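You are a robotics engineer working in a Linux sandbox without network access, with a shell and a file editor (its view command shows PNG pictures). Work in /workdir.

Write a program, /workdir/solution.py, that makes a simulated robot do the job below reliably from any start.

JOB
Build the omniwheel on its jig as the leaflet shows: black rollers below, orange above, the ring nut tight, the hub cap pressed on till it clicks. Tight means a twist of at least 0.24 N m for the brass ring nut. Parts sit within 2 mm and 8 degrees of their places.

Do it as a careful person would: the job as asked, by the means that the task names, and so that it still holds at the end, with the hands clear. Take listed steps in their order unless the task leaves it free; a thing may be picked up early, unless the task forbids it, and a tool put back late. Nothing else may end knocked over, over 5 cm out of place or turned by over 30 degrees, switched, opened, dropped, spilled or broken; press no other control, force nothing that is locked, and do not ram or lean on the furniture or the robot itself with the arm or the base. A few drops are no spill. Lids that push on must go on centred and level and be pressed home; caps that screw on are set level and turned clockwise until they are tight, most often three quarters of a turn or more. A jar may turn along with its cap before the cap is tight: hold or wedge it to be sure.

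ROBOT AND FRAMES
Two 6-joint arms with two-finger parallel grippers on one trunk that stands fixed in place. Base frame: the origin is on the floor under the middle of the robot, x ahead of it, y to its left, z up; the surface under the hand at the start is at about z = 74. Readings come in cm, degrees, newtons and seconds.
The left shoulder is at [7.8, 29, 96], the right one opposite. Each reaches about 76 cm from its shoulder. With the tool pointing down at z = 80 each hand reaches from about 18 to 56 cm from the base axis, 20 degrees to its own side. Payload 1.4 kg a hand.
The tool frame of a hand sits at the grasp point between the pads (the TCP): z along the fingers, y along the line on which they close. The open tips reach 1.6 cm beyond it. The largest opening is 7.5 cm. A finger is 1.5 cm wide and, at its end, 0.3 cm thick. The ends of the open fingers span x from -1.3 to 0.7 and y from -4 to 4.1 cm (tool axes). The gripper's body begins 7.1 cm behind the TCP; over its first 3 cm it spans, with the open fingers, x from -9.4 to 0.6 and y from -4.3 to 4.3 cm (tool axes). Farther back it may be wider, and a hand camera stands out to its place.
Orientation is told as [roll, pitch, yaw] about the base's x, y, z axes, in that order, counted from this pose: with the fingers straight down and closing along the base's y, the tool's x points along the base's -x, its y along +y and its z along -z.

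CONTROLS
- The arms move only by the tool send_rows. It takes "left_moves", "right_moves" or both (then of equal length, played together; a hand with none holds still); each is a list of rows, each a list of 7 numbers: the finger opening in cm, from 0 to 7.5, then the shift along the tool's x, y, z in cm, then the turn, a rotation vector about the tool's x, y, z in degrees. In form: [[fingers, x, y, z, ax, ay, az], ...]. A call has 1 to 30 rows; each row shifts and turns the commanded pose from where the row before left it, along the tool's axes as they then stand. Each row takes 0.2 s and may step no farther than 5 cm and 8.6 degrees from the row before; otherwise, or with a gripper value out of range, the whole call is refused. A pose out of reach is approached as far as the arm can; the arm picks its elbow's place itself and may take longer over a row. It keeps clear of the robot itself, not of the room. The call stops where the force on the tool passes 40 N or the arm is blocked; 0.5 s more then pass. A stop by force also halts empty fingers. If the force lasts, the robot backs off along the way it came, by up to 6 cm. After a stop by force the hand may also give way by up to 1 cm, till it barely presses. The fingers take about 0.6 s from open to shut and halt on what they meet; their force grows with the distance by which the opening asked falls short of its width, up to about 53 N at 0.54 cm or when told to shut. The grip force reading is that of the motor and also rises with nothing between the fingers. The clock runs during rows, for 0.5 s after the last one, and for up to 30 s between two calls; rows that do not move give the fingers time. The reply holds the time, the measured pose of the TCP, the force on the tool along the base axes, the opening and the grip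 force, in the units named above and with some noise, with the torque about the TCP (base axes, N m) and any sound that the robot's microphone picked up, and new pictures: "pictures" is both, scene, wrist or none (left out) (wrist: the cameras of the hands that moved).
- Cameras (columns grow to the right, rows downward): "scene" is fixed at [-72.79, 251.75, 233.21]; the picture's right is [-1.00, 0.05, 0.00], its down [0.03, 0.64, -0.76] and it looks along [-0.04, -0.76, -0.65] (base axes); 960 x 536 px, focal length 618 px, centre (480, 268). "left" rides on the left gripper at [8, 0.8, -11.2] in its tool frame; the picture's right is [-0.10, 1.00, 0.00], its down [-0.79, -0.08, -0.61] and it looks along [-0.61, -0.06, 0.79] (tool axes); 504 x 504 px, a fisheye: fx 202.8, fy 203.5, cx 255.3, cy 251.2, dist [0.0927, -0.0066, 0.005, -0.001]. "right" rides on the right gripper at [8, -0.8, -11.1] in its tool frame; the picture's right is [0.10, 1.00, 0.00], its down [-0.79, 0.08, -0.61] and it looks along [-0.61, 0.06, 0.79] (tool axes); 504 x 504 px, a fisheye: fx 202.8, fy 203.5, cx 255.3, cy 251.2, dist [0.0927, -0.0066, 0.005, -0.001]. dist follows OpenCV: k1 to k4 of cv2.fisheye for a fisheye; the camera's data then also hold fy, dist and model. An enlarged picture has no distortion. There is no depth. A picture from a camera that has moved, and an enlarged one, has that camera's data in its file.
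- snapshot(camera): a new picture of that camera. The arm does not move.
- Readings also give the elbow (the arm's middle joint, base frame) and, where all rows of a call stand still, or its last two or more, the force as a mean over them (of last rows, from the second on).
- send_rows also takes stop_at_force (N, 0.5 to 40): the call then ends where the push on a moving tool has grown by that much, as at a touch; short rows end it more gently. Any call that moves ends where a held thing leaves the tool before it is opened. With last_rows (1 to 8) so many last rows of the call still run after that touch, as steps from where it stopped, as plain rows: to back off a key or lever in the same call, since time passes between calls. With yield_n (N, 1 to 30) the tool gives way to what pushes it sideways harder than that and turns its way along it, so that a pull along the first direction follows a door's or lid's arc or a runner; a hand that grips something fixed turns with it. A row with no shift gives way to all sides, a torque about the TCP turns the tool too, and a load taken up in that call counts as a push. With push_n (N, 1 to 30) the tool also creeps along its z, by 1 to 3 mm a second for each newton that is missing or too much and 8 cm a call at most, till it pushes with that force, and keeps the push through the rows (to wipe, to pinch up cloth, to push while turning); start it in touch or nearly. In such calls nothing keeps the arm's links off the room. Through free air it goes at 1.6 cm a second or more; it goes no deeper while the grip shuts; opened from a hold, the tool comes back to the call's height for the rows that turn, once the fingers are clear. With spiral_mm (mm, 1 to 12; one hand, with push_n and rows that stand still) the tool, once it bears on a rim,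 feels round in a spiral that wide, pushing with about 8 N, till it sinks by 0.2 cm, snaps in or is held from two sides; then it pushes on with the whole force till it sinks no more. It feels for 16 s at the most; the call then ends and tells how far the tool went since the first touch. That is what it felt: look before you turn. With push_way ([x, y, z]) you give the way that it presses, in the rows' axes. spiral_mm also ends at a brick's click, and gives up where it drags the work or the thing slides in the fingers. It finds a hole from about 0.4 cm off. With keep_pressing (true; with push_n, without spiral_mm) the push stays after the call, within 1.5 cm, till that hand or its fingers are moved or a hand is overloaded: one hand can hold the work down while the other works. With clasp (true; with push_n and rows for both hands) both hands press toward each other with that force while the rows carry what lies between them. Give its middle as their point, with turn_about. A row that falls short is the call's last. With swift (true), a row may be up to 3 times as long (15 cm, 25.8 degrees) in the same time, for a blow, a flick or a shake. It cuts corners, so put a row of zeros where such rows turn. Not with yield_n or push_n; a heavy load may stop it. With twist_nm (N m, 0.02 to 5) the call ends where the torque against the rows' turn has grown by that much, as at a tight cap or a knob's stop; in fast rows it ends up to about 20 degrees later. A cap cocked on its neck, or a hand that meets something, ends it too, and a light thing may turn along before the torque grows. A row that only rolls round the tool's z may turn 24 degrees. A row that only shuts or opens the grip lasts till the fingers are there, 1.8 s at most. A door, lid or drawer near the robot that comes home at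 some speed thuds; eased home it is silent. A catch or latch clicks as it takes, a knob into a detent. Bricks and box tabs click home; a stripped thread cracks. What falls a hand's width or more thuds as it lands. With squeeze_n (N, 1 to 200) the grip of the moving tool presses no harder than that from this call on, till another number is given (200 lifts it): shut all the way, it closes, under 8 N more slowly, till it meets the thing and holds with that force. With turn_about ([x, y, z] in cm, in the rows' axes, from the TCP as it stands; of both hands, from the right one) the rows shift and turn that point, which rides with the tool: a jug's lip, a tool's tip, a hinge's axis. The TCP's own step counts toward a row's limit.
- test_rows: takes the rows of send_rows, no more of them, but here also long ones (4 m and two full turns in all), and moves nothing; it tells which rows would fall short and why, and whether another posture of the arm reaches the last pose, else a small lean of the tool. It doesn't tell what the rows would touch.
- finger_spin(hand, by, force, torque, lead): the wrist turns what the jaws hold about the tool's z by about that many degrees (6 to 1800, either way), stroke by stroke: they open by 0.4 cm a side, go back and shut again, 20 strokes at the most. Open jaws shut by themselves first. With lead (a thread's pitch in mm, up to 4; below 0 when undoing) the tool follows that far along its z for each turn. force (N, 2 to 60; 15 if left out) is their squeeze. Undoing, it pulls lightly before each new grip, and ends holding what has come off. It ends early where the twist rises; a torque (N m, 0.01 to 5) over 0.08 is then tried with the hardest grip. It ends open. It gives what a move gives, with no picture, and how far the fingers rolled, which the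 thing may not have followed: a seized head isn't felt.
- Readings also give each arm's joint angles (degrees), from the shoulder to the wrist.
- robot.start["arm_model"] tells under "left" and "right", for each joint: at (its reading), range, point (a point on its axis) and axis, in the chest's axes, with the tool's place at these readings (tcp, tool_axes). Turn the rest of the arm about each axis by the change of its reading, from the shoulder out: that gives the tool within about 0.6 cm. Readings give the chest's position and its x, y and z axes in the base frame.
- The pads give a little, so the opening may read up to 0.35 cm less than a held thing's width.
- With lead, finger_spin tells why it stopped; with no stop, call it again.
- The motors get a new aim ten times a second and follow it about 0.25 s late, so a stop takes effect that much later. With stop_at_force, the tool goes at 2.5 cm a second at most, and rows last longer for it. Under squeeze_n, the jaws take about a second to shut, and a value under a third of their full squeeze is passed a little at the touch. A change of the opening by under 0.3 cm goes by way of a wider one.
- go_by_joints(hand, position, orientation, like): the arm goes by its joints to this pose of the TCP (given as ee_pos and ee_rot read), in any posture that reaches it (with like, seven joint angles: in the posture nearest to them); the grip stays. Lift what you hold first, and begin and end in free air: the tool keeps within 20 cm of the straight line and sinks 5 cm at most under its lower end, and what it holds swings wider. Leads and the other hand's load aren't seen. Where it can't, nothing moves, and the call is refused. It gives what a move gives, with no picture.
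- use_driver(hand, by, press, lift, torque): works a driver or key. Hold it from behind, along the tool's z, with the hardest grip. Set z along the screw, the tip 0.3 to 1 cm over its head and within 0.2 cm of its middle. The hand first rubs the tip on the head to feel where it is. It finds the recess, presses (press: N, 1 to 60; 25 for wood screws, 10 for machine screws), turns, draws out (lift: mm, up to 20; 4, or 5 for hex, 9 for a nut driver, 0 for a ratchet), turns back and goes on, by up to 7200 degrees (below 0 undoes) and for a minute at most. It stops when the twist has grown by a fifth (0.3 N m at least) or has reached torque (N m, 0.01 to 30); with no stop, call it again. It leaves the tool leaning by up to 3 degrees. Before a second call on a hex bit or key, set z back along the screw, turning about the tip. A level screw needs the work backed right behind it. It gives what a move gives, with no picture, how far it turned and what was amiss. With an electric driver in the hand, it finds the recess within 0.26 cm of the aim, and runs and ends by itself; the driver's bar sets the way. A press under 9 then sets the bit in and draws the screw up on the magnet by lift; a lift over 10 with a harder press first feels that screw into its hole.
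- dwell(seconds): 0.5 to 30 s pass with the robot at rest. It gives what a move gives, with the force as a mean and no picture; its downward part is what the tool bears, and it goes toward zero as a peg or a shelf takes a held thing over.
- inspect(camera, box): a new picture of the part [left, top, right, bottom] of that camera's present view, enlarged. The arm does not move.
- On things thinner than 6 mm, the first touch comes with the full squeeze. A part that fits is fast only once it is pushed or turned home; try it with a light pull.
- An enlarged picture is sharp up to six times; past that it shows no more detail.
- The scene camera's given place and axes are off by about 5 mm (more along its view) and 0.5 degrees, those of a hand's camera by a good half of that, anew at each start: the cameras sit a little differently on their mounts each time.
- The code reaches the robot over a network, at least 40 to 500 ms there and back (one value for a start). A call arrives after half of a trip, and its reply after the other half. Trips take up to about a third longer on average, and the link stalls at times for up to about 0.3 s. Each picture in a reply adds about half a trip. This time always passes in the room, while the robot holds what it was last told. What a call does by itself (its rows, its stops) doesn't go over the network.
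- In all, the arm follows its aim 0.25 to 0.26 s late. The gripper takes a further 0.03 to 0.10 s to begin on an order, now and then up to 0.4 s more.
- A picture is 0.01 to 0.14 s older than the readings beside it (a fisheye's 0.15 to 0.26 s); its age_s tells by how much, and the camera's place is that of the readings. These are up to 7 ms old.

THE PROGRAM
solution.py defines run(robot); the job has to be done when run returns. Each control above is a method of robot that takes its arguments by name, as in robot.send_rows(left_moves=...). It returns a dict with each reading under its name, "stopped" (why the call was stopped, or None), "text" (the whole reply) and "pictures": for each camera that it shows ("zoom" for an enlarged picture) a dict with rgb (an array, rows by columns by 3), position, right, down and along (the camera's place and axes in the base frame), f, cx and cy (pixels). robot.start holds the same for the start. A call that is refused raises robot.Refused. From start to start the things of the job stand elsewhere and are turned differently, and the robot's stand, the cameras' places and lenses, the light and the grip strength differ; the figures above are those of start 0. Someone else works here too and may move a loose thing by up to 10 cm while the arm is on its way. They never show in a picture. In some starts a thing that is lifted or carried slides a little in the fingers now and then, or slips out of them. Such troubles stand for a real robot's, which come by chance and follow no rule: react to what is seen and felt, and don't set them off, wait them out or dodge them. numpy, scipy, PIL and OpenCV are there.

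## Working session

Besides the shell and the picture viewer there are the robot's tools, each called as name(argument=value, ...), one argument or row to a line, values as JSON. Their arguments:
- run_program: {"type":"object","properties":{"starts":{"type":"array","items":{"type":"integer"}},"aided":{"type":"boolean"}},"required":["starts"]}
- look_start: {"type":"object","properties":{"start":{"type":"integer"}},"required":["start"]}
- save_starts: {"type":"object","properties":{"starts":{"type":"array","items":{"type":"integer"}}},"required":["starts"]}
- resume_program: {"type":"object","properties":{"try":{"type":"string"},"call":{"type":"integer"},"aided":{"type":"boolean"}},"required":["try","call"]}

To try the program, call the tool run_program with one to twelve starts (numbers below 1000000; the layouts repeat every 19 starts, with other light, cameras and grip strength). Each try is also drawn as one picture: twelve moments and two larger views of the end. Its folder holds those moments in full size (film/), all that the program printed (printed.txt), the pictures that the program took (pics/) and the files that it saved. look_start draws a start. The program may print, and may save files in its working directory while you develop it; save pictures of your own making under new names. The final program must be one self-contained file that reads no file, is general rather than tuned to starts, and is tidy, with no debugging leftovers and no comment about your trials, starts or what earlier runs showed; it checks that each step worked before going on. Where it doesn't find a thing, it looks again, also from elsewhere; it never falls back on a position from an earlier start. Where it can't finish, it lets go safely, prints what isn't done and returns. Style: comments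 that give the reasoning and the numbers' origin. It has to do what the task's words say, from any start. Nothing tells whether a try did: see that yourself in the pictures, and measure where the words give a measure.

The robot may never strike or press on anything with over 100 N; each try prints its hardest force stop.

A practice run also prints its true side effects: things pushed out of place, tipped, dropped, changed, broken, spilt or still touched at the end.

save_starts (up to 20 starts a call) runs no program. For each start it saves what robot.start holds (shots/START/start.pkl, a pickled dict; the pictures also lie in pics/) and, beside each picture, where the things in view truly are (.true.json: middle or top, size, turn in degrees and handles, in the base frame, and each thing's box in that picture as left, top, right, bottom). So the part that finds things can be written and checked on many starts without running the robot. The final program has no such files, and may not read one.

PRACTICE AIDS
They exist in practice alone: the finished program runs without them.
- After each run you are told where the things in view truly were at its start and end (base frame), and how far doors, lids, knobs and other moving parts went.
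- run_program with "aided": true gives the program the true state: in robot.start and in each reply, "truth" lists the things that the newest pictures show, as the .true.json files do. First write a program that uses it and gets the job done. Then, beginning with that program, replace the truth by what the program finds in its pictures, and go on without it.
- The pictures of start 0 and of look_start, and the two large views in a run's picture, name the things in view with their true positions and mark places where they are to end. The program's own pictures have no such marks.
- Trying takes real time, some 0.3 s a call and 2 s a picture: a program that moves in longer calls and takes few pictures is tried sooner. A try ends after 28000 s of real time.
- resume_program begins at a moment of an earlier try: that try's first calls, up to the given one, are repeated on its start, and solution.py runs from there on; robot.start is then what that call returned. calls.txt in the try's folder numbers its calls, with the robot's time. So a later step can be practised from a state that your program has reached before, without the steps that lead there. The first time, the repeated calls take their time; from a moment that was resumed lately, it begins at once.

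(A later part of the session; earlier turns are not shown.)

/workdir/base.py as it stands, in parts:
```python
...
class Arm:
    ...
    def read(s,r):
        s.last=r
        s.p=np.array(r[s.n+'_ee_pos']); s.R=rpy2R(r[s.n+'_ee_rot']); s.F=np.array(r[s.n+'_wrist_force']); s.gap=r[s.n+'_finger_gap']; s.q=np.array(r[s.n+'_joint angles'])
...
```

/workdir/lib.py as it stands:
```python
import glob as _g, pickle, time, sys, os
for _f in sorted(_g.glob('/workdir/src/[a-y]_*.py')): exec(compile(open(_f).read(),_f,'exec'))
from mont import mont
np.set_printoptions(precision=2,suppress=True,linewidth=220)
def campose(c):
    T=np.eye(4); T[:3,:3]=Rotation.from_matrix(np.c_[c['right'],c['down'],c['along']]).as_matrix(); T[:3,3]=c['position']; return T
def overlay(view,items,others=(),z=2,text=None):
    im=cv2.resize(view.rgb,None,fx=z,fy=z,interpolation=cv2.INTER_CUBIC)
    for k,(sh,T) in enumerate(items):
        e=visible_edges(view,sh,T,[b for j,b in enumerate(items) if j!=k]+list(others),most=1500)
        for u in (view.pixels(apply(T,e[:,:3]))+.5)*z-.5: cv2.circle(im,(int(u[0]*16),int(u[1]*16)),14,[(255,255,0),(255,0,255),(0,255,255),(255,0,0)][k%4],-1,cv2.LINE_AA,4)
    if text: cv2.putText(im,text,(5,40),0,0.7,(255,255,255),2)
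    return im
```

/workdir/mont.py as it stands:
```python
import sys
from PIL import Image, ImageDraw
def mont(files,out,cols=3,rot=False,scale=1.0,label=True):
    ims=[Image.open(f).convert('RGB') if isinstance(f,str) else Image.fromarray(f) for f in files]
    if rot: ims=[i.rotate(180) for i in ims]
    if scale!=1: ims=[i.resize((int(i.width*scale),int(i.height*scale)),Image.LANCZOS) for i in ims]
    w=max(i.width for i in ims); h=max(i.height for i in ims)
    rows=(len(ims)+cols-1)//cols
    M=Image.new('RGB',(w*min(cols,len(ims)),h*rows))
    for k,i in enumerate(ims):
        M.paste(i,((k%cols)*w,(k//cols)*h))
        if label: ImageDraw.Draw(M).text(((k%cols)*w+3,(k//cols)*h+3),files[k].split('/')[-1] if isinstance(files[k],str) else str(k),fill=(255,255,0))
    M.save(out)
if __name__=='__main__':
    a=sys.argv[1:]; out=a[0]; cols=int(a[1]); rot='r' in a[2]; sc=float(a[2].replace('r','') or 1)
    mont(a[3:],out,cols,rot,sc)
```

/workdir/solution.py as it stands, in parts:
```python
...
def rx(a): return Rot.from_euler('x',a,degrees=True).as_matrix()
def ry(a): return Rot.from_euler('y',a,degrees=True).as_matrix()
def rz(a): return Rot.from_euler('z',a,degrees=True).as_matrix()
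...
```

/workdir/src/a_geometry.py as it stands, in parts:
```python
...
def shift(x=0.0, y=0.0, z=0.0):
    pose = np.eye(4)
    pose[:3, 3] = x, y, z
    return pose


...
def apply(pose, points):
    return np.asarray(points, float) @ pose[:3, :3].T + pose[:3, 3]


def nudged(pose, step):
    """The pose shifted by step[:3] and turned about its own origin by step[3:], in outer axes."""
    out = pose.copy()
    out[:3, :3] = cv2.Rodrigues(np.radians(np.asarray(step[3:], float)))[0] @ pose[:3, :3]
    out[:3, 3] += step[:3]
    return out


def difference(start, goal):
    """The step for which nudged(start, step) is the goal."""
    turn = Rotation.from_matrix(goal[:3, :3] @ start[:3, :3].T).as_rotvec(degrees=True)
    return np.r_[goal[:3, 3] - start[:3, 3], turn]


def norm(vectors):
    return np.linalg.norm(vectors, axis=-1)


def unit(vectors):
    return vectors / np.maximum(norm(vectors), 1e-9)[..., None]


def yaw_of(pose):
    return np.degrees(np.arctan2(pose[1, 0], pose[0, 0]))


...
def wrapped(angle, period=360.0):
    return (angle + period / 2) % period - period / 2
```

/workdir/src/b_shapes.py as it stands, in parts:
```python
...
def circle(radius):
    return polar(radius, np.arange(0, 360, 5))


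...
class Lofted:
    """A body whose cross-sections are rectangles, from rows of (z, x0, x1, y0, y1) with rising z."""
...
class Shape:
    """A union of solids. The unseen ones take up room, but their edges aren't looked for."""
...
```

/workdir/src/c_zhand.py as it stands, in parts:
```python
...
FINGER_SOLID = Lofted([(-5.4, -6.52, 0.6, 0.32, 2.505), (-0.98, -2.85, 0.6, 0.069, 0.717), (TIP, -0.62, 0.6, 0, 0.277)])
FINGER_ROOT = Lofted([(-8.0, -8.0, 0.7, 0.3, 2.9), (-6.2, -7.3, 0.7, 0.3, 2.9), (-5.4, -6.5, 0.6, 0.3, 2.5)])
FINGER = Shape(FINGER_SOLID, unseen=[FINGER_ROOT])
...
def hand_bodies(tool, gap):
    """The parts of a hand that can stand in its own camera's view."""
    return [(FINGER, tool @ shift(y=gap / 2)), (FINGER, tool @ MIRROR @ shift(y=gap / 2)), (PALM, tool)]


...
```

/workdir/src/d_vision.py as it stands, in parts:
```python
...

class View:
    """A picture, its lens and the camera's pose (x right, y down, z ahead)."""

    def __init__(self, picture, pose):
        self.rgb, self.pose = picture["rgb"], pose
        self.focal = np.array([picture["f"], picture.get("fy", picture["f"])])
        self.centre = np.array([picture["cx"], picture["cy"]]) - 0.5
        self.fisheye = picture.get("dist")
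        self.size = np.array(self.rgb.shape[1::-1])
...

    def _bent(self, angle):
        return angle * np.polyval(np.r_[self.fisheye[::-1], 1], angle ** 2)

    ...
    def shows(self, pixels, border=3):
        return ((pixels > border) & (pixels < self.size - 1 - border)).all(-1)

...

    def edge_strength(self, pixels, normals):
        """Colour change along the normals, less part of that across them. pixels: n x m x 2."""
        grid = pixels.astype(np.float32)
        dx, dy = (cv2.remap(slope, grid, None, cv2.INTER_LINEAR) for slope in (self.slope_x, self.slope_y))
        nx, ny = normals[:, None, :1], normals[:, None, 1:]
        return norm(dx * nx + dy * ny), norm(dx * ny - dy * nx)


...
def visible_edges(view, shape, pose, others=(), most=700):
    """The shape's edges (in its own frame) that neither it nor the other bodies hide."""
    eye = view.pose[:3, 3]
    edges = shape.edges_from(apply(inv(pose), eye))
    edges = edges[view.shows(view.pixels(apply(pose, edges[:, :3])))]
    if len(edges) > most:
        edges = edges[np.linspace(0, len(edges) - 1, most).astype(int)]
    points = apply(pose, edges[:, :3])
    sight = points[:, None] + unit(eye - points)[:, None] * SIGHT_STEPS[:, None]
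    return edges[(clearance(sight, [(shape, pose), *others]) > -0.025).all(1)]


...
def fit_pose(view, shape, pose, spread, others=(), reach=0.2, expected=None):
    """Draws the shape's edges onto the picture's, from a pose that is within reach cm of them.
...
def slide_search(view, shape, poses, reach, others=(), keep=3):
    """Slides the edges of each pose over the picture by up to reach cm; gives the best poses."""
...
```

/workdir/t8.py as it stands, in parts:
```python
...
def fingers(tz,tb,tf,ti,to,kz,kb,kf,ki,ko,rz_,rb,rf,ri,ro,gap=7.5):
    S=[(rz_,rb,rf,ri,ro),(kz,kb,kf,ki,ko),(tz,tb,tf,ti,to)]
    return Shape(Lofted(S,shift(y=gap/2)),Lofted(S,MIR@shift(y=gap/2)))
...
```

View /workdir/my/a.png

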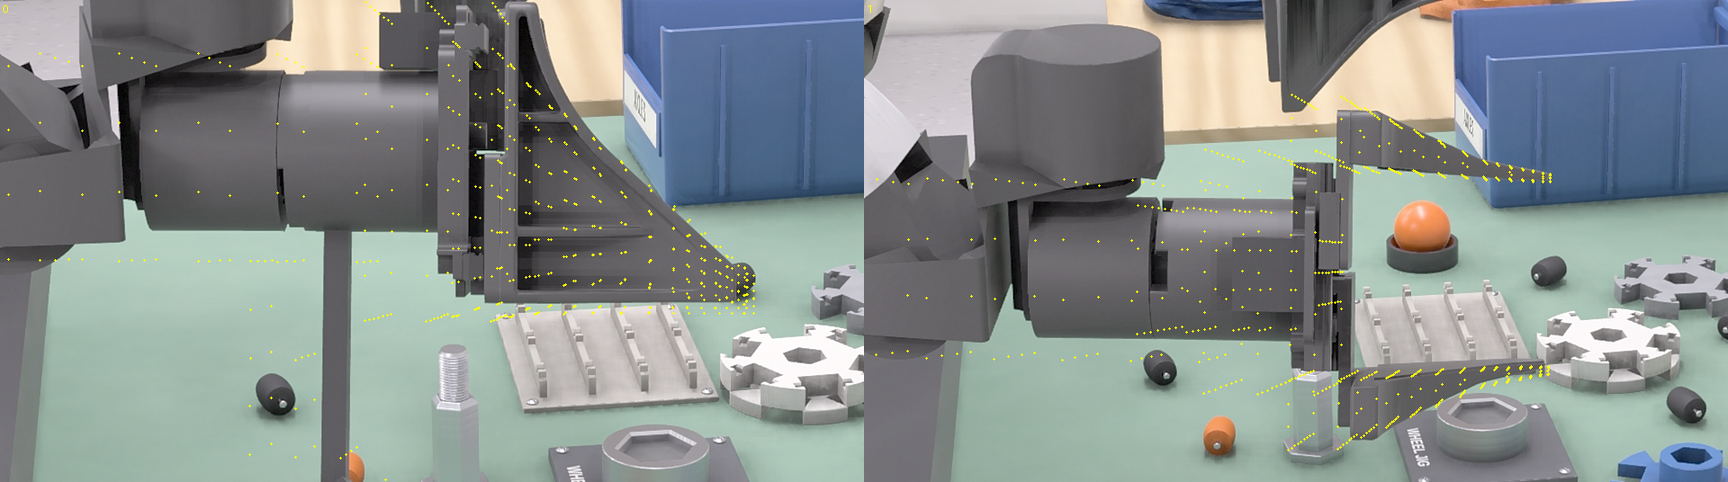

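```bash
cd /workdir; python3 - <<'EOF'
s=open('src/c_zhand.py').read()
s=s.replace("Lofted([(-8.0, -8.0, 0.7, 0.3, 2.9), (-6.2, -7.3, 0.7, 0.3, 2.9),","Lofted([(-8.0, -9.4, 0.7, 0.3, 2.9), (-6.2, -9.4, 0.7, 0.3, 2.9),")
open('src/c_zhand.py','w').write(s)
s=open('src/d_vision.py').read()
a=s.index('class View:'); b=s.index('    def _bent'); c=s.index('    def edge_strength')
s=s[:a]+'''class Camera:
    """A picture's lens at a pose (x right, y down, z ahead)."""

    def __init__(self, picture, pose):
        self.pose = pose
        self.focal = np.array([picture["f"], picture.get("fy", picture["f"])])
        self.centre = np.array([picture["cx"], picture["cy"]]) - 0.5
        self.fisheye = picture.get("dist")
        self.size = np.array(picture["rgb"].shape[1::-1])

'''+s[b:c]+'''
class View(Camera):
    """A picture with its camera. hand: the bodies of the hand that carries the camera."""

    def __init__(self, picture, pose, hand=()):
        super().__init__(picture, pose)
        self.rgb, self.hand = picture["rgb"], list(hand)
        self.smooth = cv2.GaussianBlur(self.rgb.astype(np.float32), (0, 0), 0.9)
        # Slopes are scaled by the brightness round about, so that edges in the shade count too.
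        gain = 1 / np.sqrt(cv2.GaussianBlur(self.smooth.mean(2), (0, 0), 6) + 10)[..., None]
        self.slope_x = cv2.Sobel(self.smooth, cv2.CV_32F, 1, 0) / 8 * gain
        self.slope_y = cv2.Sobel(self.smooth, cv2.CV_32F, 0, 1) / 8 * gain

    def move(self, motion):
        self.pose = motion @ self.pose
        self.hand = [(shape, motion @ pose) for shape, pose in self.hand]

'''+s[c:]
s=s.replace("[(shape, pose), *others]) > -0.025","[(shape, pose), *view.hand, *others]) > -0.025")
open('src/d_vision.py','w').write(s)
EOF
cat > src/e_colours.py <<'EOF'


# ---------------------------------------------------------------- colours, and the table seen from above

TABLE_TINT = np.array([0.76, 1.0, 0.88])    # the green mat's colour, where the white disc is neutral
GRID_STEP = 0.5
GRID_X, GRID_Y = np.arange(10, 92, GRID_STEP), np.arange(-62, 62, GRID_STEP)
GRID = np.stack(np.meshgrid(GRID_X, GRID_Y, [TABLE_Z], indexing="ij"), -1)[:, :, 0]
LEVELS = np.arange(0.9, 10, 1.0)            # heights over the table at which the pictures are laid together


def blurred(image, pixels):
    return cv2.GaussianBlur(image.astype(np.float32), (0, 0), pixels)


def mat_colour(view):
    """The mat's colour in a wide picture. It stands for the light and the camera's colour cast."""
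    pixels = view.pixels(GRID[24:130:2, 36:-36:2]).reshape(-1, 2)
    column, row = pixels[view.shows(pixels)].astype(int).T
    colours = view.smooth[row, column]
    return np.median(colours[(colours[:, 1] > 1.08 * colours[:, 0]) & (colours[:, 1] > 50)], axis=0)


def colour_masks(view, mat):
    """Where the picture has each of the parts' colours. The limits lie halfway between their measured values."""
    hue, saturation, value = cv2.split(cv2.cvtColor(np.float32(view.smooth / mat * TABLE_TINT), cv2.COLOR_RGB2HSV))
    hue = wrapped(hue - 150) + 150
    green = (np.abs(hue - 150) < 22) & (saturation > 0.15) & (value > 0.4)
    light = (cv2.blur(value * green, (71, 71)) + 0.01) / (cv2.blur(np.float32(green), (71, 71)) + 0.01)
    value = value / light
    plain = ~green & (saturation < 0.3)
    vivid = saturation > 0.42
    return {"green": green,
            "black": plain & (value < 0.58),
            "dark": plain & (value < 0.85),
            "steel": plain & (value > 0.58),
            "grey": plain & (value > 0.7) & (np.abs(hue - 225) < 45) & (saturation > 0.04),
            "white": plain & (value > 1.15) & (saturation < 0.07),
            "red": vivid & (hue < 10),
            "orange": vivid & (hue >= 10) & (hue < 32),
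            "brass": vivid & (hue >= 32) & (hue < 70),
            "blue": vivid & (np.abs(hue - 219) < 20)}


def open_sight(view):
    """The part of a wide picture that is neither the hand itself nor the lens's rim."""
    mask = np.zeros(view.size[::-1], np.uint8)
    cv2.circle(mask, tuple(int(v) for v in view.size // 2), int(view.size[0] * 0.485), 1, -1)
    for shape, pose in view.hand:
        for solid in shape.solids:
            hull = cv2.convexHull(np.int32(view.pixels(apply(pose, solid.edges[:, :3]))))
            cv2.fillConvexPoly(mask, hull, 0)
    return cv2.erode(mask, np.ones((7, 7), np.uint8))


def from_above(view, masks, height):
    """The masks as they fall on the plane at this height over the table."""
    pixels = np.float32(view.pixels(GRID + [0, 0, height]))
    return [cv2.remap(np.float32(mask), pixels, None, cv2.INTER_LINEAR) for mask in masks]


def ring_mean(image, inner, outer):
    """The mean over a ring round each place of a picture from above."""
    steps = np.arange(-int(outer / GRID_STEP), int(outer / GRID_STEP) + 1) * GRID_STEP
    radius = np.hypot(*np.meshgrid(steps, steps))
    ring = np.float32((radius >= inner) & (radius <= outer))
    return cv2.filter2D(image, -1, ring / ring.sum())


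def peaks(score, apart, least):
    """Places on the table where the score tops its surroundings, the best first."""
    size = 2 * round(apart / GRID_STEP) + 1
    score = blurred(score, 0.7)
    top = (score == cv2.dilate(score, np.ones((size, size), np.uint8))) & (score > least)
    return GRID[top][np.argsort(-score[top])]
EOF
cat > t10.py <<'EOF'
from lib import *
ims=[]
for st in range(19,29):
  for c in pickle.load(open('runs/007_start%d/out.pkl'%st,'rb')):
    if c['name'] not in('s1',): continue
    T=np.eye(4); T[:3,:3]=c['R']; T[:3,3]=c['p']
    t0=time.time(); v=View(c,campose(c),hand_bodies(T,7.5)); M=colour_masks(v,mat_colour(v)); ok=open_sight(v)
    d,g,s,o=from_above(v,[M['dark']*ok,M['green']*ok,M['steel']*ok,ok],.9)
    sc=ring_mean(d,3.5,5)+ring_mean(g,7.5,9)*.5-ring_mean(g,0,5)+.5*ring_mean(s,0,3)
    P=peaks(sc,4,.5); print(st,c['hand'],P[:3,:2].tolist(),[round(float(sc[int((p[0]-10)*2),int((p[1]+62)*2)]),2) for p in P[:3]],round(time.time()-t0,2))
    if st in (19,22,27):
        im=np.zeros((504,504,3),np.uint8)
        for k,col in dict(green=(0,120,0),steel=(150,150,150),dark=(80,80,80),black=(120,0,120),grey=(150,190,255),white=(255,255,255),red=(255,0,0),orange=(255,128,0),brass=(255,255,0),blue=(0,0,255)).items(): im[M[k]]=col
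        im[ok==0]=v.rgb[ok==0]; ims.append(im)
mont(ims,'my/a.png',3,True)
EOF
python3 t10.py
```

```text
19 left [[48.0, 9.0], [64.0, -60.5], [53.5, -62.0]] [1.87, 1.58, 1.27] 0.07
19 right [[51.5, 15.5], [91.5, 10.0], [65.5, 31.0]] [1.74, 1.17, 1.05] 0.06
20 left [[46.5, -5.0], [61.0, 0.0], [48.5, 12.5]] [1.73, 1.05, 0.91] 0.05
20 right [[47.5, -4.0], [61.0, 0.0], [61.0, 28.0]] [1.82, 1.13, 1.04] 0.05
21 left [[48.5, 4.0], [62.0, 18.0], [47.0, -12.5]] [1.79, 1.1, 0.95] 0.05
21 right [[47.5, 7.0], [60.5, 19.0], [47.5, 22.0]] [1.72, 1.2, 0.97] 0.05
22 left [[49.0, 8.5], [61.0, 22.0], [50.0, -8.5]] [1.91, 1.04, 1.0] 0.05
22 right [[48.5, 11.0], [61.0, 23.5], [50.0, -8.5]] [1.69, 1.13, 1.05] 0.05
23 left [[49.5, -2.5], [65.0, 13.0], [50.0, 16.0]] [1.81, 1.16, 1.03] 0.05
23 right [[50.5, 4.0], [67.0, 18.5], [51.5, 27.0]] [1.8, 1.19, 1.09] 0.05
24 left [[50.5, 7.0], [63.0, 22.0], [51.0, -9.0]] [1.81, 1.08, 0.95] 0.05
24 right [[46.5, 7.5], [47.5, -10.5], [45.5, 23.5]] [1.49, 1.05, 1.0] 0.05
25 left [[49.5, -6.5], [66.5, 4.5], [71.0, 20.5]] [1.84, 1.12, 1.0] 0.05
25 right [[50.5, -1.5], [68.5, 11.0], [51.0, 15.0]] [1.92, 1.21, 0.96] 0.05
26 left [[48.0, 5.0], [51.5, -62.0], [57.5, -62.0]] [1.78, 1.48, 1.31] 0.05
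26 right [[48.0, 5.5], [61.0, 16.5], [48.5, -12.0]] [1.64, 1.14, 1.01] 0.05
27 left [[48.0, 4.0], [67.0, 13.5], [60.5, -62.0]] [1.83, 1.11, 0.94] 0.05
27 right [[50.0, 8.0], [91.5, 19.5], [69.5, 16.0]] [1.82, 1.12, 1.09] 0.06
28 left [[48.5, 11.0], [58.0, -49.5], [40.5, -51.5]] [1.75, 1.16, 1.14] 0.05
28 right [[49.0, 11.0], [59.0, 23.5], [50.0, -9.0]] [1.65, 1.12, 1.05] 0.05
```

View /workdir/my/a.png

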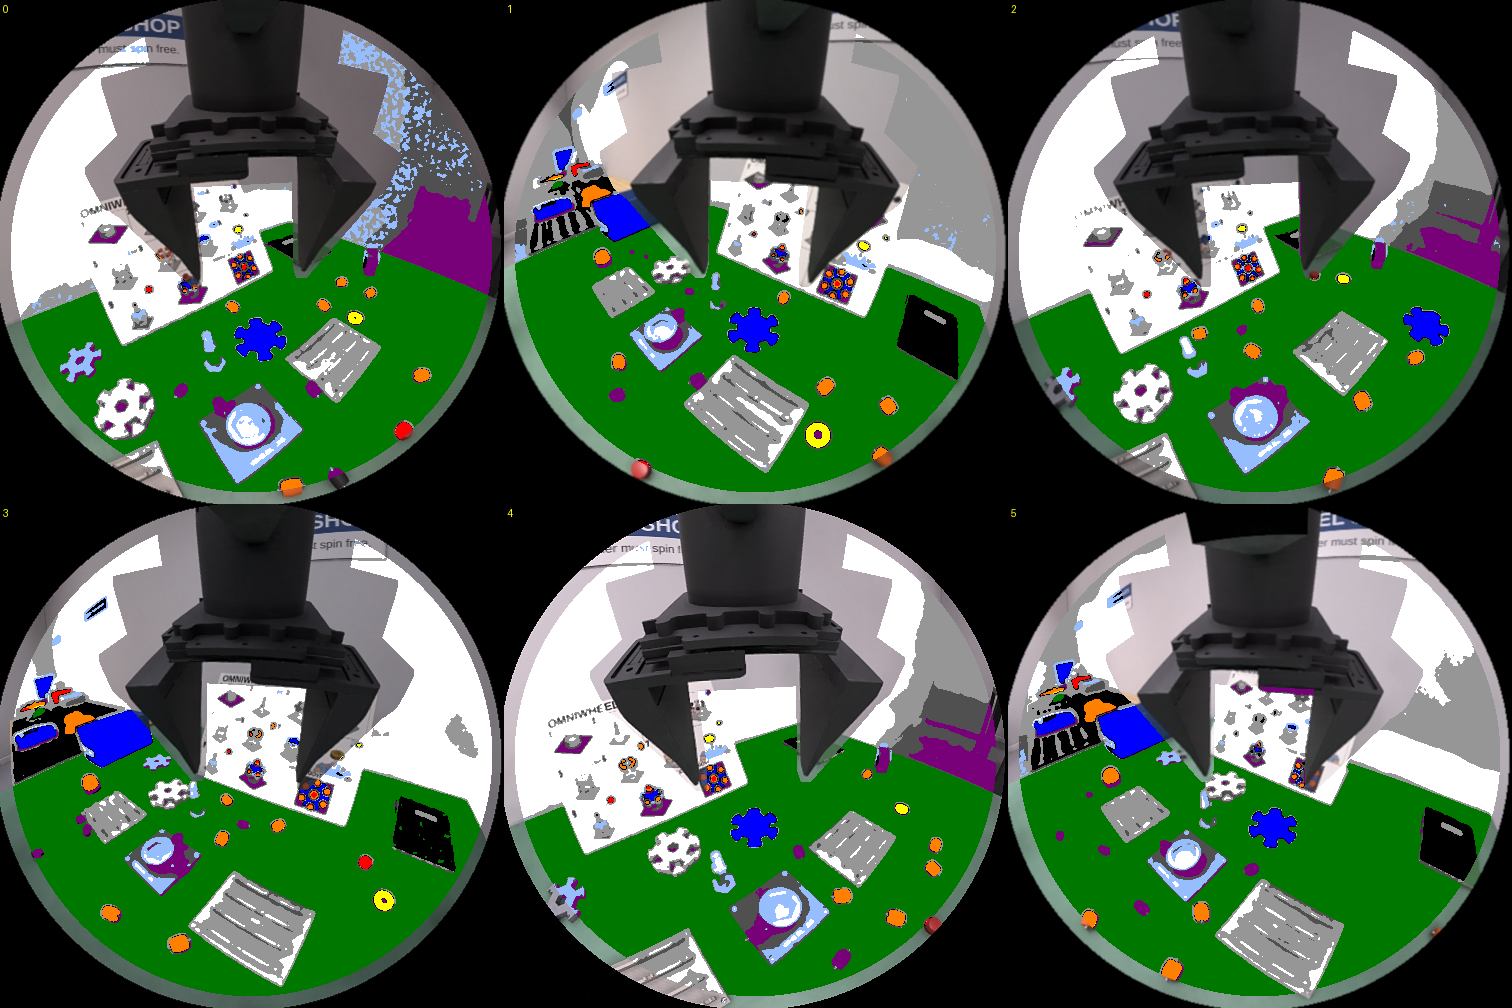

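```bash
cd /workdir; cat > src/f_arm.py <<'EOF'


# ---------------------------------------------------------------- the arms

DOWN = np.diag([-1.0, 1.0, -1.0, 1.0])      # the tool with roll, pitch and yaw at zero
# Joint ranges and link lengths are those of the robot's arm model. The elbow is straight at 14 degrees,
# so its range here begins a little past that.
JOINT_RANGE = np.array([[-148, 173], [-88, 118], [19, 175], [-88, 88], [2, 178], [-118, 118]])
UPPER_ARM, FOREARM, FOREARM_RISE, WRIST_LINK = 26.4, 24.5, 6.0, 7.4
WRIST_TO_TOOL = ry(90) @ shift(4.4, 0, 16.63)
# Rough masses (link, kg, centre): they only have to tell how a joint's load changes with the posture.
LINK_MASSES = [(1, 1.3, [0, 0, 13]), (2, 0.9, [12, 0, 5]), (3, 0.45, [5, 0, 5]), (4, 0.35, [2, 0, 0]),
               (5, 0.7, [8, 0, -0.7])]
BASE_PLAY = 0.14    # the first joint carries no weight, so it trails its motor by this many degrees
# The arm's errors: base pose (6), joint offsets (6), give in degrees per N m (6), pose of the hand on the wrist (6).
USUAL_ERRORS = np.r_[np.zeros(12), 0, 0.03, 0.03, 0.8, 1.4, 0, np.zeros(6)]
ERROR_SPREAD = np.r_[2, 2, 2, 1, 1, 4, 0.01, 2, 2, 4, 4, 4, 0.01, 0.1, 0.1, 0.5, 0.5, 0.5, [0.1] * 3, [0.3] * 3]


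def link_frames(side, joints):
    """The frames after each joint, and the tool's. side: 1 left, -1 right."""
    frames = [shift(6, 30 * side, 96) @ rz(-side * joints[0])]
    for link in (shift(2) @ ry(joints[1]), shift(z=UPPER_ARM) @ ry(joints[2] - 90),
                 shift(FOREARM, 0, FOREARM_RISE) @ ry(joints[3]), shift(WRIST_LINK) @ rz(side * (joints[4] - 90)),
                 rx(-side * joints[5]), WRIST_TO_TOOL):
        frames.append(frames[-1] @ link)
    return np.array(frames)


def joint_axes(side, frames):
    return frames[range(6), :3, [2, 1, 1, 1, 2, 0]] * np.array([-side, 1, 1, 1, side, -side])[:, None]


def joint_loads(side, joints):
    frames = link_frames(side, joints)
    moments = np.zeros((6, 3))
    for link, mass, centre in LINK_MASSES:
        levers = apply(frames[link], centre) - frames[:link + 1, :3, 3]
        moments[:link + 1, :2] += 0.0981 * mass * levers[:, 1::-1] * [-1, 1]
    return (moments * joint_axes(side, frames)).sum(1)


def solve_joints(side, tools):
    """The inverse of link_frames for one or many tool poses. Out of reach, the elbow comes out straight."""
    wrist = tools @ inv(WRIST_TO_TOOL)
    x, y, z = np.moveaxis(wrist[..., :3, 3] - [6, 30 * side, 96], -1, 0)
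    heading = np.arctan2(y, x)
    c, s = np.cos(heading)[..., None], np.sin(heading)[..., None]
    ahead, aside = c * wrist[..., 0, :] + s * wrist[..., 1, :], c * wrist[..., 1, :] - s * wrist[..., 0, :]
    dip = np.arctan2(-wrist[..., 2, 0], ahead[..., 0])
    swing, roll = np.arcsin(np.clip(aside[..., 0], -1, 1)), np.arctan2(-aside[..., 2], aside[..., 1])
    out, up = np.hypot(x, y) - 2 - WRIST_LINK * np.cos(dip), z + WRIST_LINK * np.sin(dip)
    span, forearm = np.hypot(out, up), np.hypot(FOREARM, FOREARM_RISE)

    def corner(a, b, opposite):
        return np.arccos(np.clip((a ** 2 + b ** 2 - opposite ** 2) / (2 * a * b), -1, 1))

    shoulder = np.arctan2(out, up) - corner(span, UPPER_ARM, forearm)
    elbow = np.pi - corner(UPPER_ARM, forearm, span) + np.arctan2(FOREARM_RISE, FOREARM)
    return np.degrees(np.stack([-side * heading, shoulder, elbow, dip + np.pi / 2 - shoulder - elbow,
                                np.pi / 2 + side * swing, -side * roll], -1))


def joint_room(joints):
    """Degrees to the nearest end of a joint's range."""
    return np.minimum(joints - JOINT_RANGE[:, 0], JOINT_RANGE[:, 1] - joints).min(-1)


def camera_pose(picture):
    pose = shift(*picture["position"])
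    pose[:3, :3] = Rotation.from_matrix(np.c_[picture["right"], picture["down"], picture["along"]]).as_matrix()
    return pose


class Arm:
    """One arm. Poses are true ones, as far as the arm has learnt its errors; joints are the motors' readings."""

    def __init__(self, robot, name):
        self.robot, self.name, self.side = robot, name, 1 if name == "left" else -1
        self.base = np.array([6, 30 * self.side, 96])
        self.errors, self.sightings = USUAL_ERRORS.copy(), []
        self.joints, self.slack, self.opening, self.mat = None, 0.0, 7.5, None
        self.read(robot.start)
        self.lens = robot.start["pictures"][name]
        self.told_mount = inv(link_frames(self.side, self.joints)[-1]) @ camera_pose(self.lens)
        self.mount = self.told_mount

    # ---- where the tool is

    def read(self, reply):
        # The joint angles give the finer orientation, the tool's reading the finer position.
        told = link_frames(self.side, np.delete(reply[self.name + "_joint angles"], 2))[-1]
        told[:3, 3] = reply[self.name + "_ee_pos"]
        self.pass_through(solve_joints(self.side, told))
        self.gap = reply[self.name + "_finger_gap"]
        self.force = np.array(reply[self.name + "_wrist_force"])
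        self.torque = np.array(reply[self.name + "_ft_torque"])
        return reply

    def pass_through(self, joints):
        if self.joints is not None:
            self.slack = np.clip(self.slack + self.joints[0] - joints[0], -BASE_PLAY, BASE_PLAY)
        self.joints = joints

    def _ends(self):
        base = shift(*self.base)
        return nudged(base, self.errors[:6]) @ inv(base), nudged(np.eye(4), self.errors[18:])

    def _bend(self, loads):
        return self.errors[6:12] + self.errors[12:18] * loads

    def true_frames(self, joints, slack=0.0):
        base, hand = self._ends()
        bend = self._bend(joint_loads(self.side, joints)) + [slack, 0, 0, 0, 0, 0]
        frames = base @ link_frames(self.side, joints + bend)
        frames[-1] = frames[-1] @ hand
        return frames

    @property
    def pose(self):
        return self.true_frames(self.joints, self.slack)[-1]

    def joints_for(self, tools):
        """The joint readings at which the tool has this pose. Many poses share one estimate of the give."""
        base, hand = self._ends()
        bent = solve_joints(self.side, inv(base) @ tools @ inv(hand))
        joints = bent - self._bend(np.array([0, 8, 4, 0.4, 0, 0]))
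        return bent - self._bend(joint_loads(self.side, joints)) if joints.ndim == 1 else joints

    def learn(self, seen, true, weights=np.ones(6)):
        """Refits the errors, given that what this arm sees at one pose truly has the other."""
        others = [s for s in self.sightings if np.abs(s[0] - self.joints).max() > 5 or (s[-1] != weights).any()]
        self.sightings = others + [(self.joints, self.slack, inv(self.pose) @ seen, true, weights)]
        for _ in range(4 if len(self.sightings) < 10 else 1):
            matrix, vector = np.diag(ERROR_SPREAD ** -2), (USUAL_ERRORS - self.errors) / ERROR_SPREAD ** 2
            for joints, slack, in_tool, goal, weight in self.sightings:
                frames = self.true_frames(joints, slack)
                there, tool_axes = frames[-1] @ in_tool, frames[-1, :3, :3].T

                def turns(axes, pivots):
                    return np.c_[np.radians(np.cross(axes, there[:3, 3] - pivots)), axes]

                by_joint = turns(joint_axes(self.side, frames), frames[:6, :3, 3])
                slopes = np.vstack([np.eye(3, 6), turns(np.eye(3), self.base), by_joint,
                                    by_joint * joint_loads(self.side, joints)[:, None],
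                                    tool_axes @ np.eye(3, 6), turns(tool_axes, frames[-1, :3, 3])])
                # What the model leaves unexplained is about 0.7 mm and 0.2 degrees; far more counts for less.
                miss, scale = difference(there, goal), weight / np.repeat([0.07, 0.2], 3)
                scale = scale ** 2 / np.sqrt(1 + (norm(miss * scale) / 5) ** 2)
                matrix, vector = matrix + slopes * scale @ slopes.T, vector + slopes * scale @ miss
            self.errors = self.errors + np.linalg.solve(matrix, vector)

    # ---- pictures

    def _view(self, picture):
        self.pass_through(solve_joints(self.side, camera_pose(picture) @ inv(self.told_mount)))
        tool = self.pose
        return View(picture, tool @ self.mount, hand_bodies(tool, self.gap))

    def wide_view(self):
        view = self._view(self.robot.snapshot(camera=self.name)["pictures"][self.name])
        self.mat = mat_colour(view)
        return view

    def zoom(self, *balls):
        """An enlarged picture of these balls, each a centre and a radius."""
        camera = Camera(self.lens, self.pose @ self.mount)
        rims = []
        for centre, radius in balls:
            sight = unit(centre - camera.pose[:3, 3])
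            across = unit(np.cross(sight, camera.pose[:3, 1]))
            rims.append(centre + circle(radius) @ [across, np.cross(sight, across)])
        pixels = camera.pixels(np.vstack(rims))
        half = np.clip(np.ptp(pixels, axis=0).max() / 2, camera.size[0] / 12, 150)     # sharp up to six times
        middle = np.clip((pixels.min(0) + pixels.max(0)) / 2, half, camera.size - half)
        box = [int(v) for v in (*(middle - half), *(middle + half))]
        return self._view(self.robot.inspect(camera=self.name, box=box)["pictures"]["zoom"])

    # ---- moves

    def send(self, steps, rest=0, **options):
        """Plays these shifts and turns with the present finger order, then rest rows that stand still."""
        rows = [[float(v) for v in (self.opening, *step)] for step in [*steps, *np.zeros((rest, 6))]]
        for first in range(0, len(rows), 30):
            reply = self.read(self.robot.send_rows(**{self.name + "_moves": rows[first:first + 30]}, **options))
            if reply["stopped"]:
                break
        return reply

    def follow(self, path, stride=3.5, rest=1, **options):
        """Goes through these joint readings in rows of at most stride cm."""
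        path = np.array([self.joints, *path])
        fine = np.vstack([path[:1]] + [np.linspace(a, b, int(np.abs(b - a).max() / 3) + 2)[1:]
                                       for a, b in zip(path, path[1:])])

        def steps_along(postures):
            tools = [link_frames(self.side, joints)[-1] for joints in postures]
            return np.array([difference(np.eye(4), inv(a) @ b) for a, b in zip(tools, tools[1:])])

        steps = steps_along(fine)
        effort = np.r_[0, np.cumsum(np.max([norm(steps[:, :3]) / stride, norm(steps[:, 3:]) / 8.2,
                                            np.abs(np.diff(fine, axis=0)).max(1) / 12], axis=0))]
        marks = np.linspace(0, effort[-1], int(effort[-1]) + 2)
        postures = np.stack([np.interp(marks, effort, column) for column in fine.T], 1)
        for joints in postures[1:-1]:
            if abs(joints[0] - postures[-1, 0]) > 0.4:
                self.pass_through(joints)
        return self.send(steps_along(postures), rest, **options)

    def line(self, start, goal):
        """Joint readings along the straight way between two poses."""
        way = difference(start, goal)
        count = int(max(norm(way[:3]) / 0.8, norm(way[3:]) / 4)) + 1
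        return [self.joints_for(nudged(start, way * (k + 1) / count)) for k in range(count)]

    def glide(self, goal, stride=1.5, **options):
        path = np.array(self.line(self.pose, goal))
        turn = path[-1, 0] - self.joints[0] - self.slack
        path[:, 0] += BASE_PLAY * np.sign(turn) if abs(turn) > 0.03 else -self.slack
        return self.follow(path, stride, **options)

    def settle(self, goal, within=0.05, tries=5):
        """Friction leaves the tool off its aim, so the rest of the way is ordered again until it is there."""
        for _ in range(tries):
            miss = difference(self.pose, goal)
            if norm(miss[:3]) < within and norm(miss[3:]) < 10 * within:
                break
            self.glide(goal)

    def set_fingers(self, opening, **options):
        self.opening = opening
        return self.send([], rest=1, **options)
EOF
cat > src/g_cell.py <<'EOF'


# ---------------------------------------------------------------- the work cell

def tool_turn(heading, pitch, lean=0.0, spin=0.0):
    """The tool pointing down, then tipped forward by pitch along the heading and sideways by lean."""
    return rz(heading) @ ry(-pitch) @ rx(lean) @ rz(spin) @ DOWN


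def heading_to(arm, point):
    return np.degrees(np.arctan2(point[1] - arm.base[1], point[0] - arm.base[0]))


def with_camera_at(arm, eye, turn):
    return shift(*eye) @ turn @ shift(*-arm.mount[:3, 3])


def looking_at(arm, point, distance, pitch, lean=0.0, spin=0.0):
    """A tool pose whose camera has the point at this distance, in the part of its view clear of the fingers."""
    turn = tool_turn(heading_to(arm, point), pitch, lean, spin)
    return with_camera_at(arm, point - distance * (turn @ ry(-10))[:3, 2], turn)


# Camera x, y, z, pitch and heading for the left hand; the right one mirrors them.
SURVEY = [(34, 14, 104, 22, -25), (46, 16, 102, 33, -18), (47, 36, 102, 30, 8), (30, 34, 104, 8, 10),
          (27, 12, 102, 5, -35)]


def survey_pose(arm, x, y, z, pitch, heading):
    return with_camera_at(arm, (x, arm.side * y, z), tool_turn(arm.side * heading, pitch))
EOF
cat > dev_head.py <<'EOF'


# ================================================================ development only
import pickle, time, traceback
np.set_printoptions(precision=2, suppress=True, linewidth=200)
LOG = []
class Spy:
    def __init__(s, robot): s.r = robot; s.start = robot.start; s.Refused = robot.Refused; s.n = 0; s.clock = 0; s.wait = 0
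    def __getattr__(s, name):
        def call(**kw):
            t = time.time(); r = getattr(s.r, name)(**kw); s.wait += time.time() - t; s.n += 1; s.clock = r.get('clock', s.clock)
            LOG.append(('call', s.n, name, kw, {k: v for k, v in r.items() if k != 'pictures'}))
            return r
        return call
def dump():
    pickle.dump(LOG, open('log.pkl', 'wb'))
EOF
cat > x1.py <<'EOF'
def run(robot):
    robot = Spy(robot)
    try: main(robot)
    except Exception: traceback.print_exc()
    dump()
def keep(tag, arm, view):
    LOG.append(('view', tag, arm.name, dict(rgb=view.rgb, f=view.focal[0], fy=view.focal[1], cx=view.centre[0] + .5, cy=view.centre[1] + .5, dist=view.fisheye), arm.joints, arm.slack, arm.gap))
def main(robot):
    arms = [Arm(robot, n) for n in ('left', 'right')]
    park = lambda a: shift(22, 42 * a.side, 98) @ tool_turn(35 * a.side, 10)
    go = lambda a, T: a.follow([a.joints_for(T)], rest=2)
    go(arms[1], park(arms[1]))
    jig = None
    for arm in arms:
        go(arm, shift(21, 22 * arm.side, 88) @ tool_turn(0, -22))
        pic = robot.inspect(camera=arm.name, box=[140, 140, 370, 370])['pictures']['zoom']
        two = Shape(Lofted(FINGER_SOLID.sections, shift(y=3.75)), Lofted(FINGER_SOLID.sections, MIRROR @ shift(y=3.75)))
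        f = fit_pose(View(pic, arm.told_mount, [(PALM, np.eye(4))]), two, np.eye(4), [.3] * 6, reach=.5)
        arm.mount = inv(f.pose) @ arm.told_mount; print(arm.name, 'fingers', round(f.support, 2), difference(np.eye(4), f.pose))
        go(arm, survey_pose(arm, *SURVEY[0]))
        v = arm.wide_view(); keep('wide', arm, v); M = colour_masks(v, arm.mat); ok = open_sight(v)
        d, g, s = from_above(v, [M[k] * ok for k in ('dark', 'green', 'steel')], .9)
        P = peaks(ring_mean(d, 3.5, 5) + ring_mean(g, 7.5, 9) * .5 - ring_mean(g, 0, 5) + .5 * ring_mean(s, 0, 3), 4, .5)[0]
        v = arm.zoom((P + [0, 0, 1], 9.5)); keep('jig', arm, v)
        eye = v.pose[:3, 3]
        Q = slide_search(v, JIG, [shift(*(eye + (P - eye) * k)) @ rz(y) for y in range(-90, 90, 6) for k in (.93, 1, 1.07)], 2)
        f = max([fit_pose(v, JIG, p, [2, 2, 2, 5, 5, 10], reach=.4) for p in Q], key=lambda f: f.support)
        if jig is None: jig = shift(*f.pose[:2, 3], TABLE_Z) @ rz(yaw_of(f.pose))
        print('jig', round(f.support, 2), f.pose[:3, 3], difference(jig, f.pose)); arm.learn(f.pose, jig)
        mid = jig[:3, 3] + [0, 0, 1]
        def cal():
            v = arm.zoom((mid, 8.5)); keep('jig', arm, v)
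            Q = slide_search(v, JIG, [jig], 3)
            f = fit_pose(v, JIG, Q[0], [1, 1, 1, 2, 2, 2], reach=.3); print(' cal', round(f.support, 2), f.count, difference(jig, f.pose))
            if f.support > .4: arm.learn(f.pose, jig)
        for D, pitch, lean, spin in ((23, 22, 15, 70), (26, 22, -20, 20), (23, 22, -10, -70), (24, 42, 10, -15)):
            T = looking_at(arm, mid, D, pitch, lean * arm.side, spin * arm.side)
            if joint_room(arm.joints_for(T)) < 2: print('unreachable', arm.joints_for(T)); continue
            go(arm, T); cal()
        for k, S in enumerate(SURVEY[1:]):
            T = survey_pose(arm, *S)
            if joint_room(arm.joints_for(T)) < 2: print('unreachable', S, arm.joints_for(T))
            go(arm, T); keep('wide', arm, arm.wide_view())
            if k == 2: cal()
        print(arm.errors)
        LOG.append(('arm', arm.name, arm.errors, arm.mount, arm.sightings, jig))
        if arm.side > 0: go(arm, park(arm))
    print('clock', robot.clock, 'cpu', round(time.process_time()), 'wait', round(robot.wait))
EOF
cat src/[a-y]_*.py dev_head.py x1.py > solution.py; python3 - <<'EOF'
from lib import *
class R: start=pickle.load(open('shots/0/start.pkl','rb'))
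a=Arm(R,'right'); print(a.joints,a.told_mount,a.pose)
a.errors=a.errors+np.random.randn(24)*ERROR_SPREAD
for S in SURVEY:
    T=survey_pose(a,*S); q=a.joints_for(T); print(q,difference(T,a.true_frames(q)[-1]).round(3),joint_loads(-1,q),a.joints_for(T[None])-q)
print(a.joints_for(shift(21, -22, 88) @ tool_turn(0, -22)))
EOF
```

```text
[30.14 14.23 92.06 73.22 89.7  29.94] [[  0.1   -0.79  -0.61   8.09]
 [  1.     0.07   0.06  -0.8 ]
 [ -0.    -0.61   0.79 -11.04]
 [  0.     0.     0.     1.  ]] [[ -1.    -0.    -0.    30.76]
 [ -0.     1.     0.   -12.99]
 [  0.     0.    -1.    96.28]
 [  0.     0.     0.     1.  ]]
[33.47 31.46 76.18 59.26 96.84  2.45] [-0. -0.  0. -0.  0.  0.] [ 0.    9.49  5.38  0.53 -0.07  0.01] [[ 0.    0.19 -0.22  0.17 -0.09  0.  ]]
[23.97 51.65 45.32 58.24 96.3  -0.11] [-0.01 -0.    0.   -0.01  0.02  0.  ] [ 0.   11.79  5.62  0.83 -0.06  0.  ] [[ 0.    0.49 -0.25  0.55 -0.08  0.  ]]
[-3.   52.4  43.87 61.71 96.27 -1.19] [-0.01  0.    0.    0.    0.02  0.  ] [ 0.   11.78  5.54  0.76 -0.06  0.01] [[ 0.    0.49 -0.24  0.46 -0.08  0.  ]]
[-4.14 23.01 92.39 65.75 96.4   0.02] [ 0.01 -0.   -0.   -0.   -0.02 -0.  ] [ 0.    8.    4.92  0.14 -0.07  0.01] [[ 0.    0.   -0.15 -0.33 -0.09  0.  ]]
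[43.64 31.67 86.43 66.37 95.5   2.93] [ 0.01  0.    0.    0.01 -0.01  0.  ] [ 0.    8.92  4.79  0.05 -0.06  0.  ] [[ 0.    0.12 -0.13 -0.46 -0.07  0.  ]]
[ 20.87  17.96 123.1   70.72  89.63  14.19]
```

run_program(
  starts=[29],
)

```text
start 29: the program ran to its end; ended at 70 s after 44 calls; force stops 0; side effects: none; picture: runs/008_start29/film.png
truly, at the start (base frame, cm): wheel hub middle [55.7, -22.5, 78.2], turned 12.0 degrees; grey lower disc middle [60.3, 22.2, 74.6], turned -75.0 degrees; white middle disc middle [28.6, 3.2, 75.1], turned 77.0 degrees; blue top disc middle [66.8, -0.4, 75.3], turned -118.0 degrees; black barrel roller middle [37.1, 19.4, 75.0], turned 61.0 degrees; black barrel roller middle [71.2, 21.6, 75.0], turned -32.0 degrees; black barrel roller middle [36.5, 24.7, 75.0], turned 99.0 degrees; black barrel roller middle [41.1, 31.2, 75.0], turned 32.0 degrees; black barrel roller middle [59.6, 5.6, 75.0], turned 106.0 degrees; black barrel roller middle [71.5, 33.9, 75.0], turned 158.0 degrees; orange barrel roller middle [38.2, 6.8, 75.0], turned -65.0 degrees; orange barrel roller middle [31.1, -11.2, 75.0], turned -62.0 degrees; orange barrel roller middle [59.8, -16.9, 75.0], turned 70.0 degrees; orange barrel roller middle [60.0, 10.0, 75.0], turned -85.0 degrees; orange barrel roller middle [36.2, 12.7, 75.0], turned 91.0 degrees; orange barrel roller middle [58.7, -11.9, 75.0], turned -26.0 degrees
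truly, at the end (base frame, cm): wheel hub middle [55.7, -22.5, 78.2], turned 12.0 degrees; grey lower disc middle [60.3, 22.2, 74.6], turned -75.0 degrees; white middle disc middle [28.6, 3.2, 75.1], turned 77.0 degrees; blue top disc middle [66.8, -0.4, 75.3], turned -118.0 degrees; black barrel roller middle [37.1, 19.4, 75.0], turned 61.0 degrees; black barrel roller middle [71.2, 21.6, 75.0], turned -32.0 degrees; black barrel roller middle [36.5, 24.7, 75.0], turned 99.0 degrees; black barrel roller middle [41.1, 31.2, 75.0], turned 32.0 degrees; black barrel roller middle [59.6, 5.6, 75.0], turned 106.0 degrees; black barrel roller middle [71.5, 33.9, 75.0], turned 158.0 degrees; orange barrel roller middle [38.2, 6.8, 75.0], turned -65.0 degrees; orange barrel roller middle [31.1, -11.2, 75.0], turned -62.0 degrees; orange barrel roller middle [59.8, -16.9, 75.0], turned 70.0 degrees; orange barrel roller middle [60.0, 10.0, 75.0], turned -85.0 degrees; orange barrel roller middle [36.2, 12.7, 75.0], turned 91.0 degrees; orange barrel roller middle [58.7, -11.9, 75.0], turned -26.0 degrees
left fingers 0.73 [-0.06 -0.17  0.13  0.24 -0.23  0.21]
jig 0.77 [47.49 10.66 73.2 ] [ 0.    0.   -0.8   1.69  1.83 -0.03]
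 cal 0.78 518 [-0.51 -0.06  0.03 -0.92  1.07 -0.1 ]
 cal 0.79 530 [ 0.14 -0.06  0.02 -0.18 -0.65  0.1 ]
 cal 0.71 528 [-0.09 -0.1   0.03  0.29  0.38 -0.08]
 cal 0.68 450 [ 0.02  0.06 -0.04 -0.24  0.05  0.03]
 cal 0.78 521 [-0.04 -0.14  0.07  0.1  -0.58 -0.06]
[-0.35  2.89  0.11  0.05 -0.56 -2.78  0.    1.18 -1.07 -0.48  0.71  2.86  0.   -0.02 -0.    0.37  1.05 -0.    0.05 -0.01 -0.01  0.14 -0.46 -0.01]
right fingers 0.8 [ 0.17  0.02  0.26 -0.06 -0.55  0.02]
jig 0.8 [47.36 10.27 73.55] [-0.13 -0.39 -0.45 -0.51 -0.23  4.81]
 cal 0.76 479 [-0.62  0.37  0.3   1.28  0.03  0.13]
unreachable [31.08 73.6  14.03 75.26 64.02  1.32]
 cal 0.75 466 [-0.05  0.06  0.09 -0.6  -0.14 -0.03]
 cal 0.72 501 [ 0.04  0.03 -0.01 -0.15 -0.08 -0.18]
 cal 0.72 500 [ 0.38  0.38 -0.29  0.04 -0.69  0.31]
[-2.39  2.49  0.78 -0.58 -0.61 -3.35 -0.    2.03 -0.7   0.83 -0.53  1.84  0.   -0.04  0.    0.16  1.34  0.    0.14  0.06 -0.02 -0.22 -0.45 -0.03]
clock 69.4 cpu 4 wait 73
```

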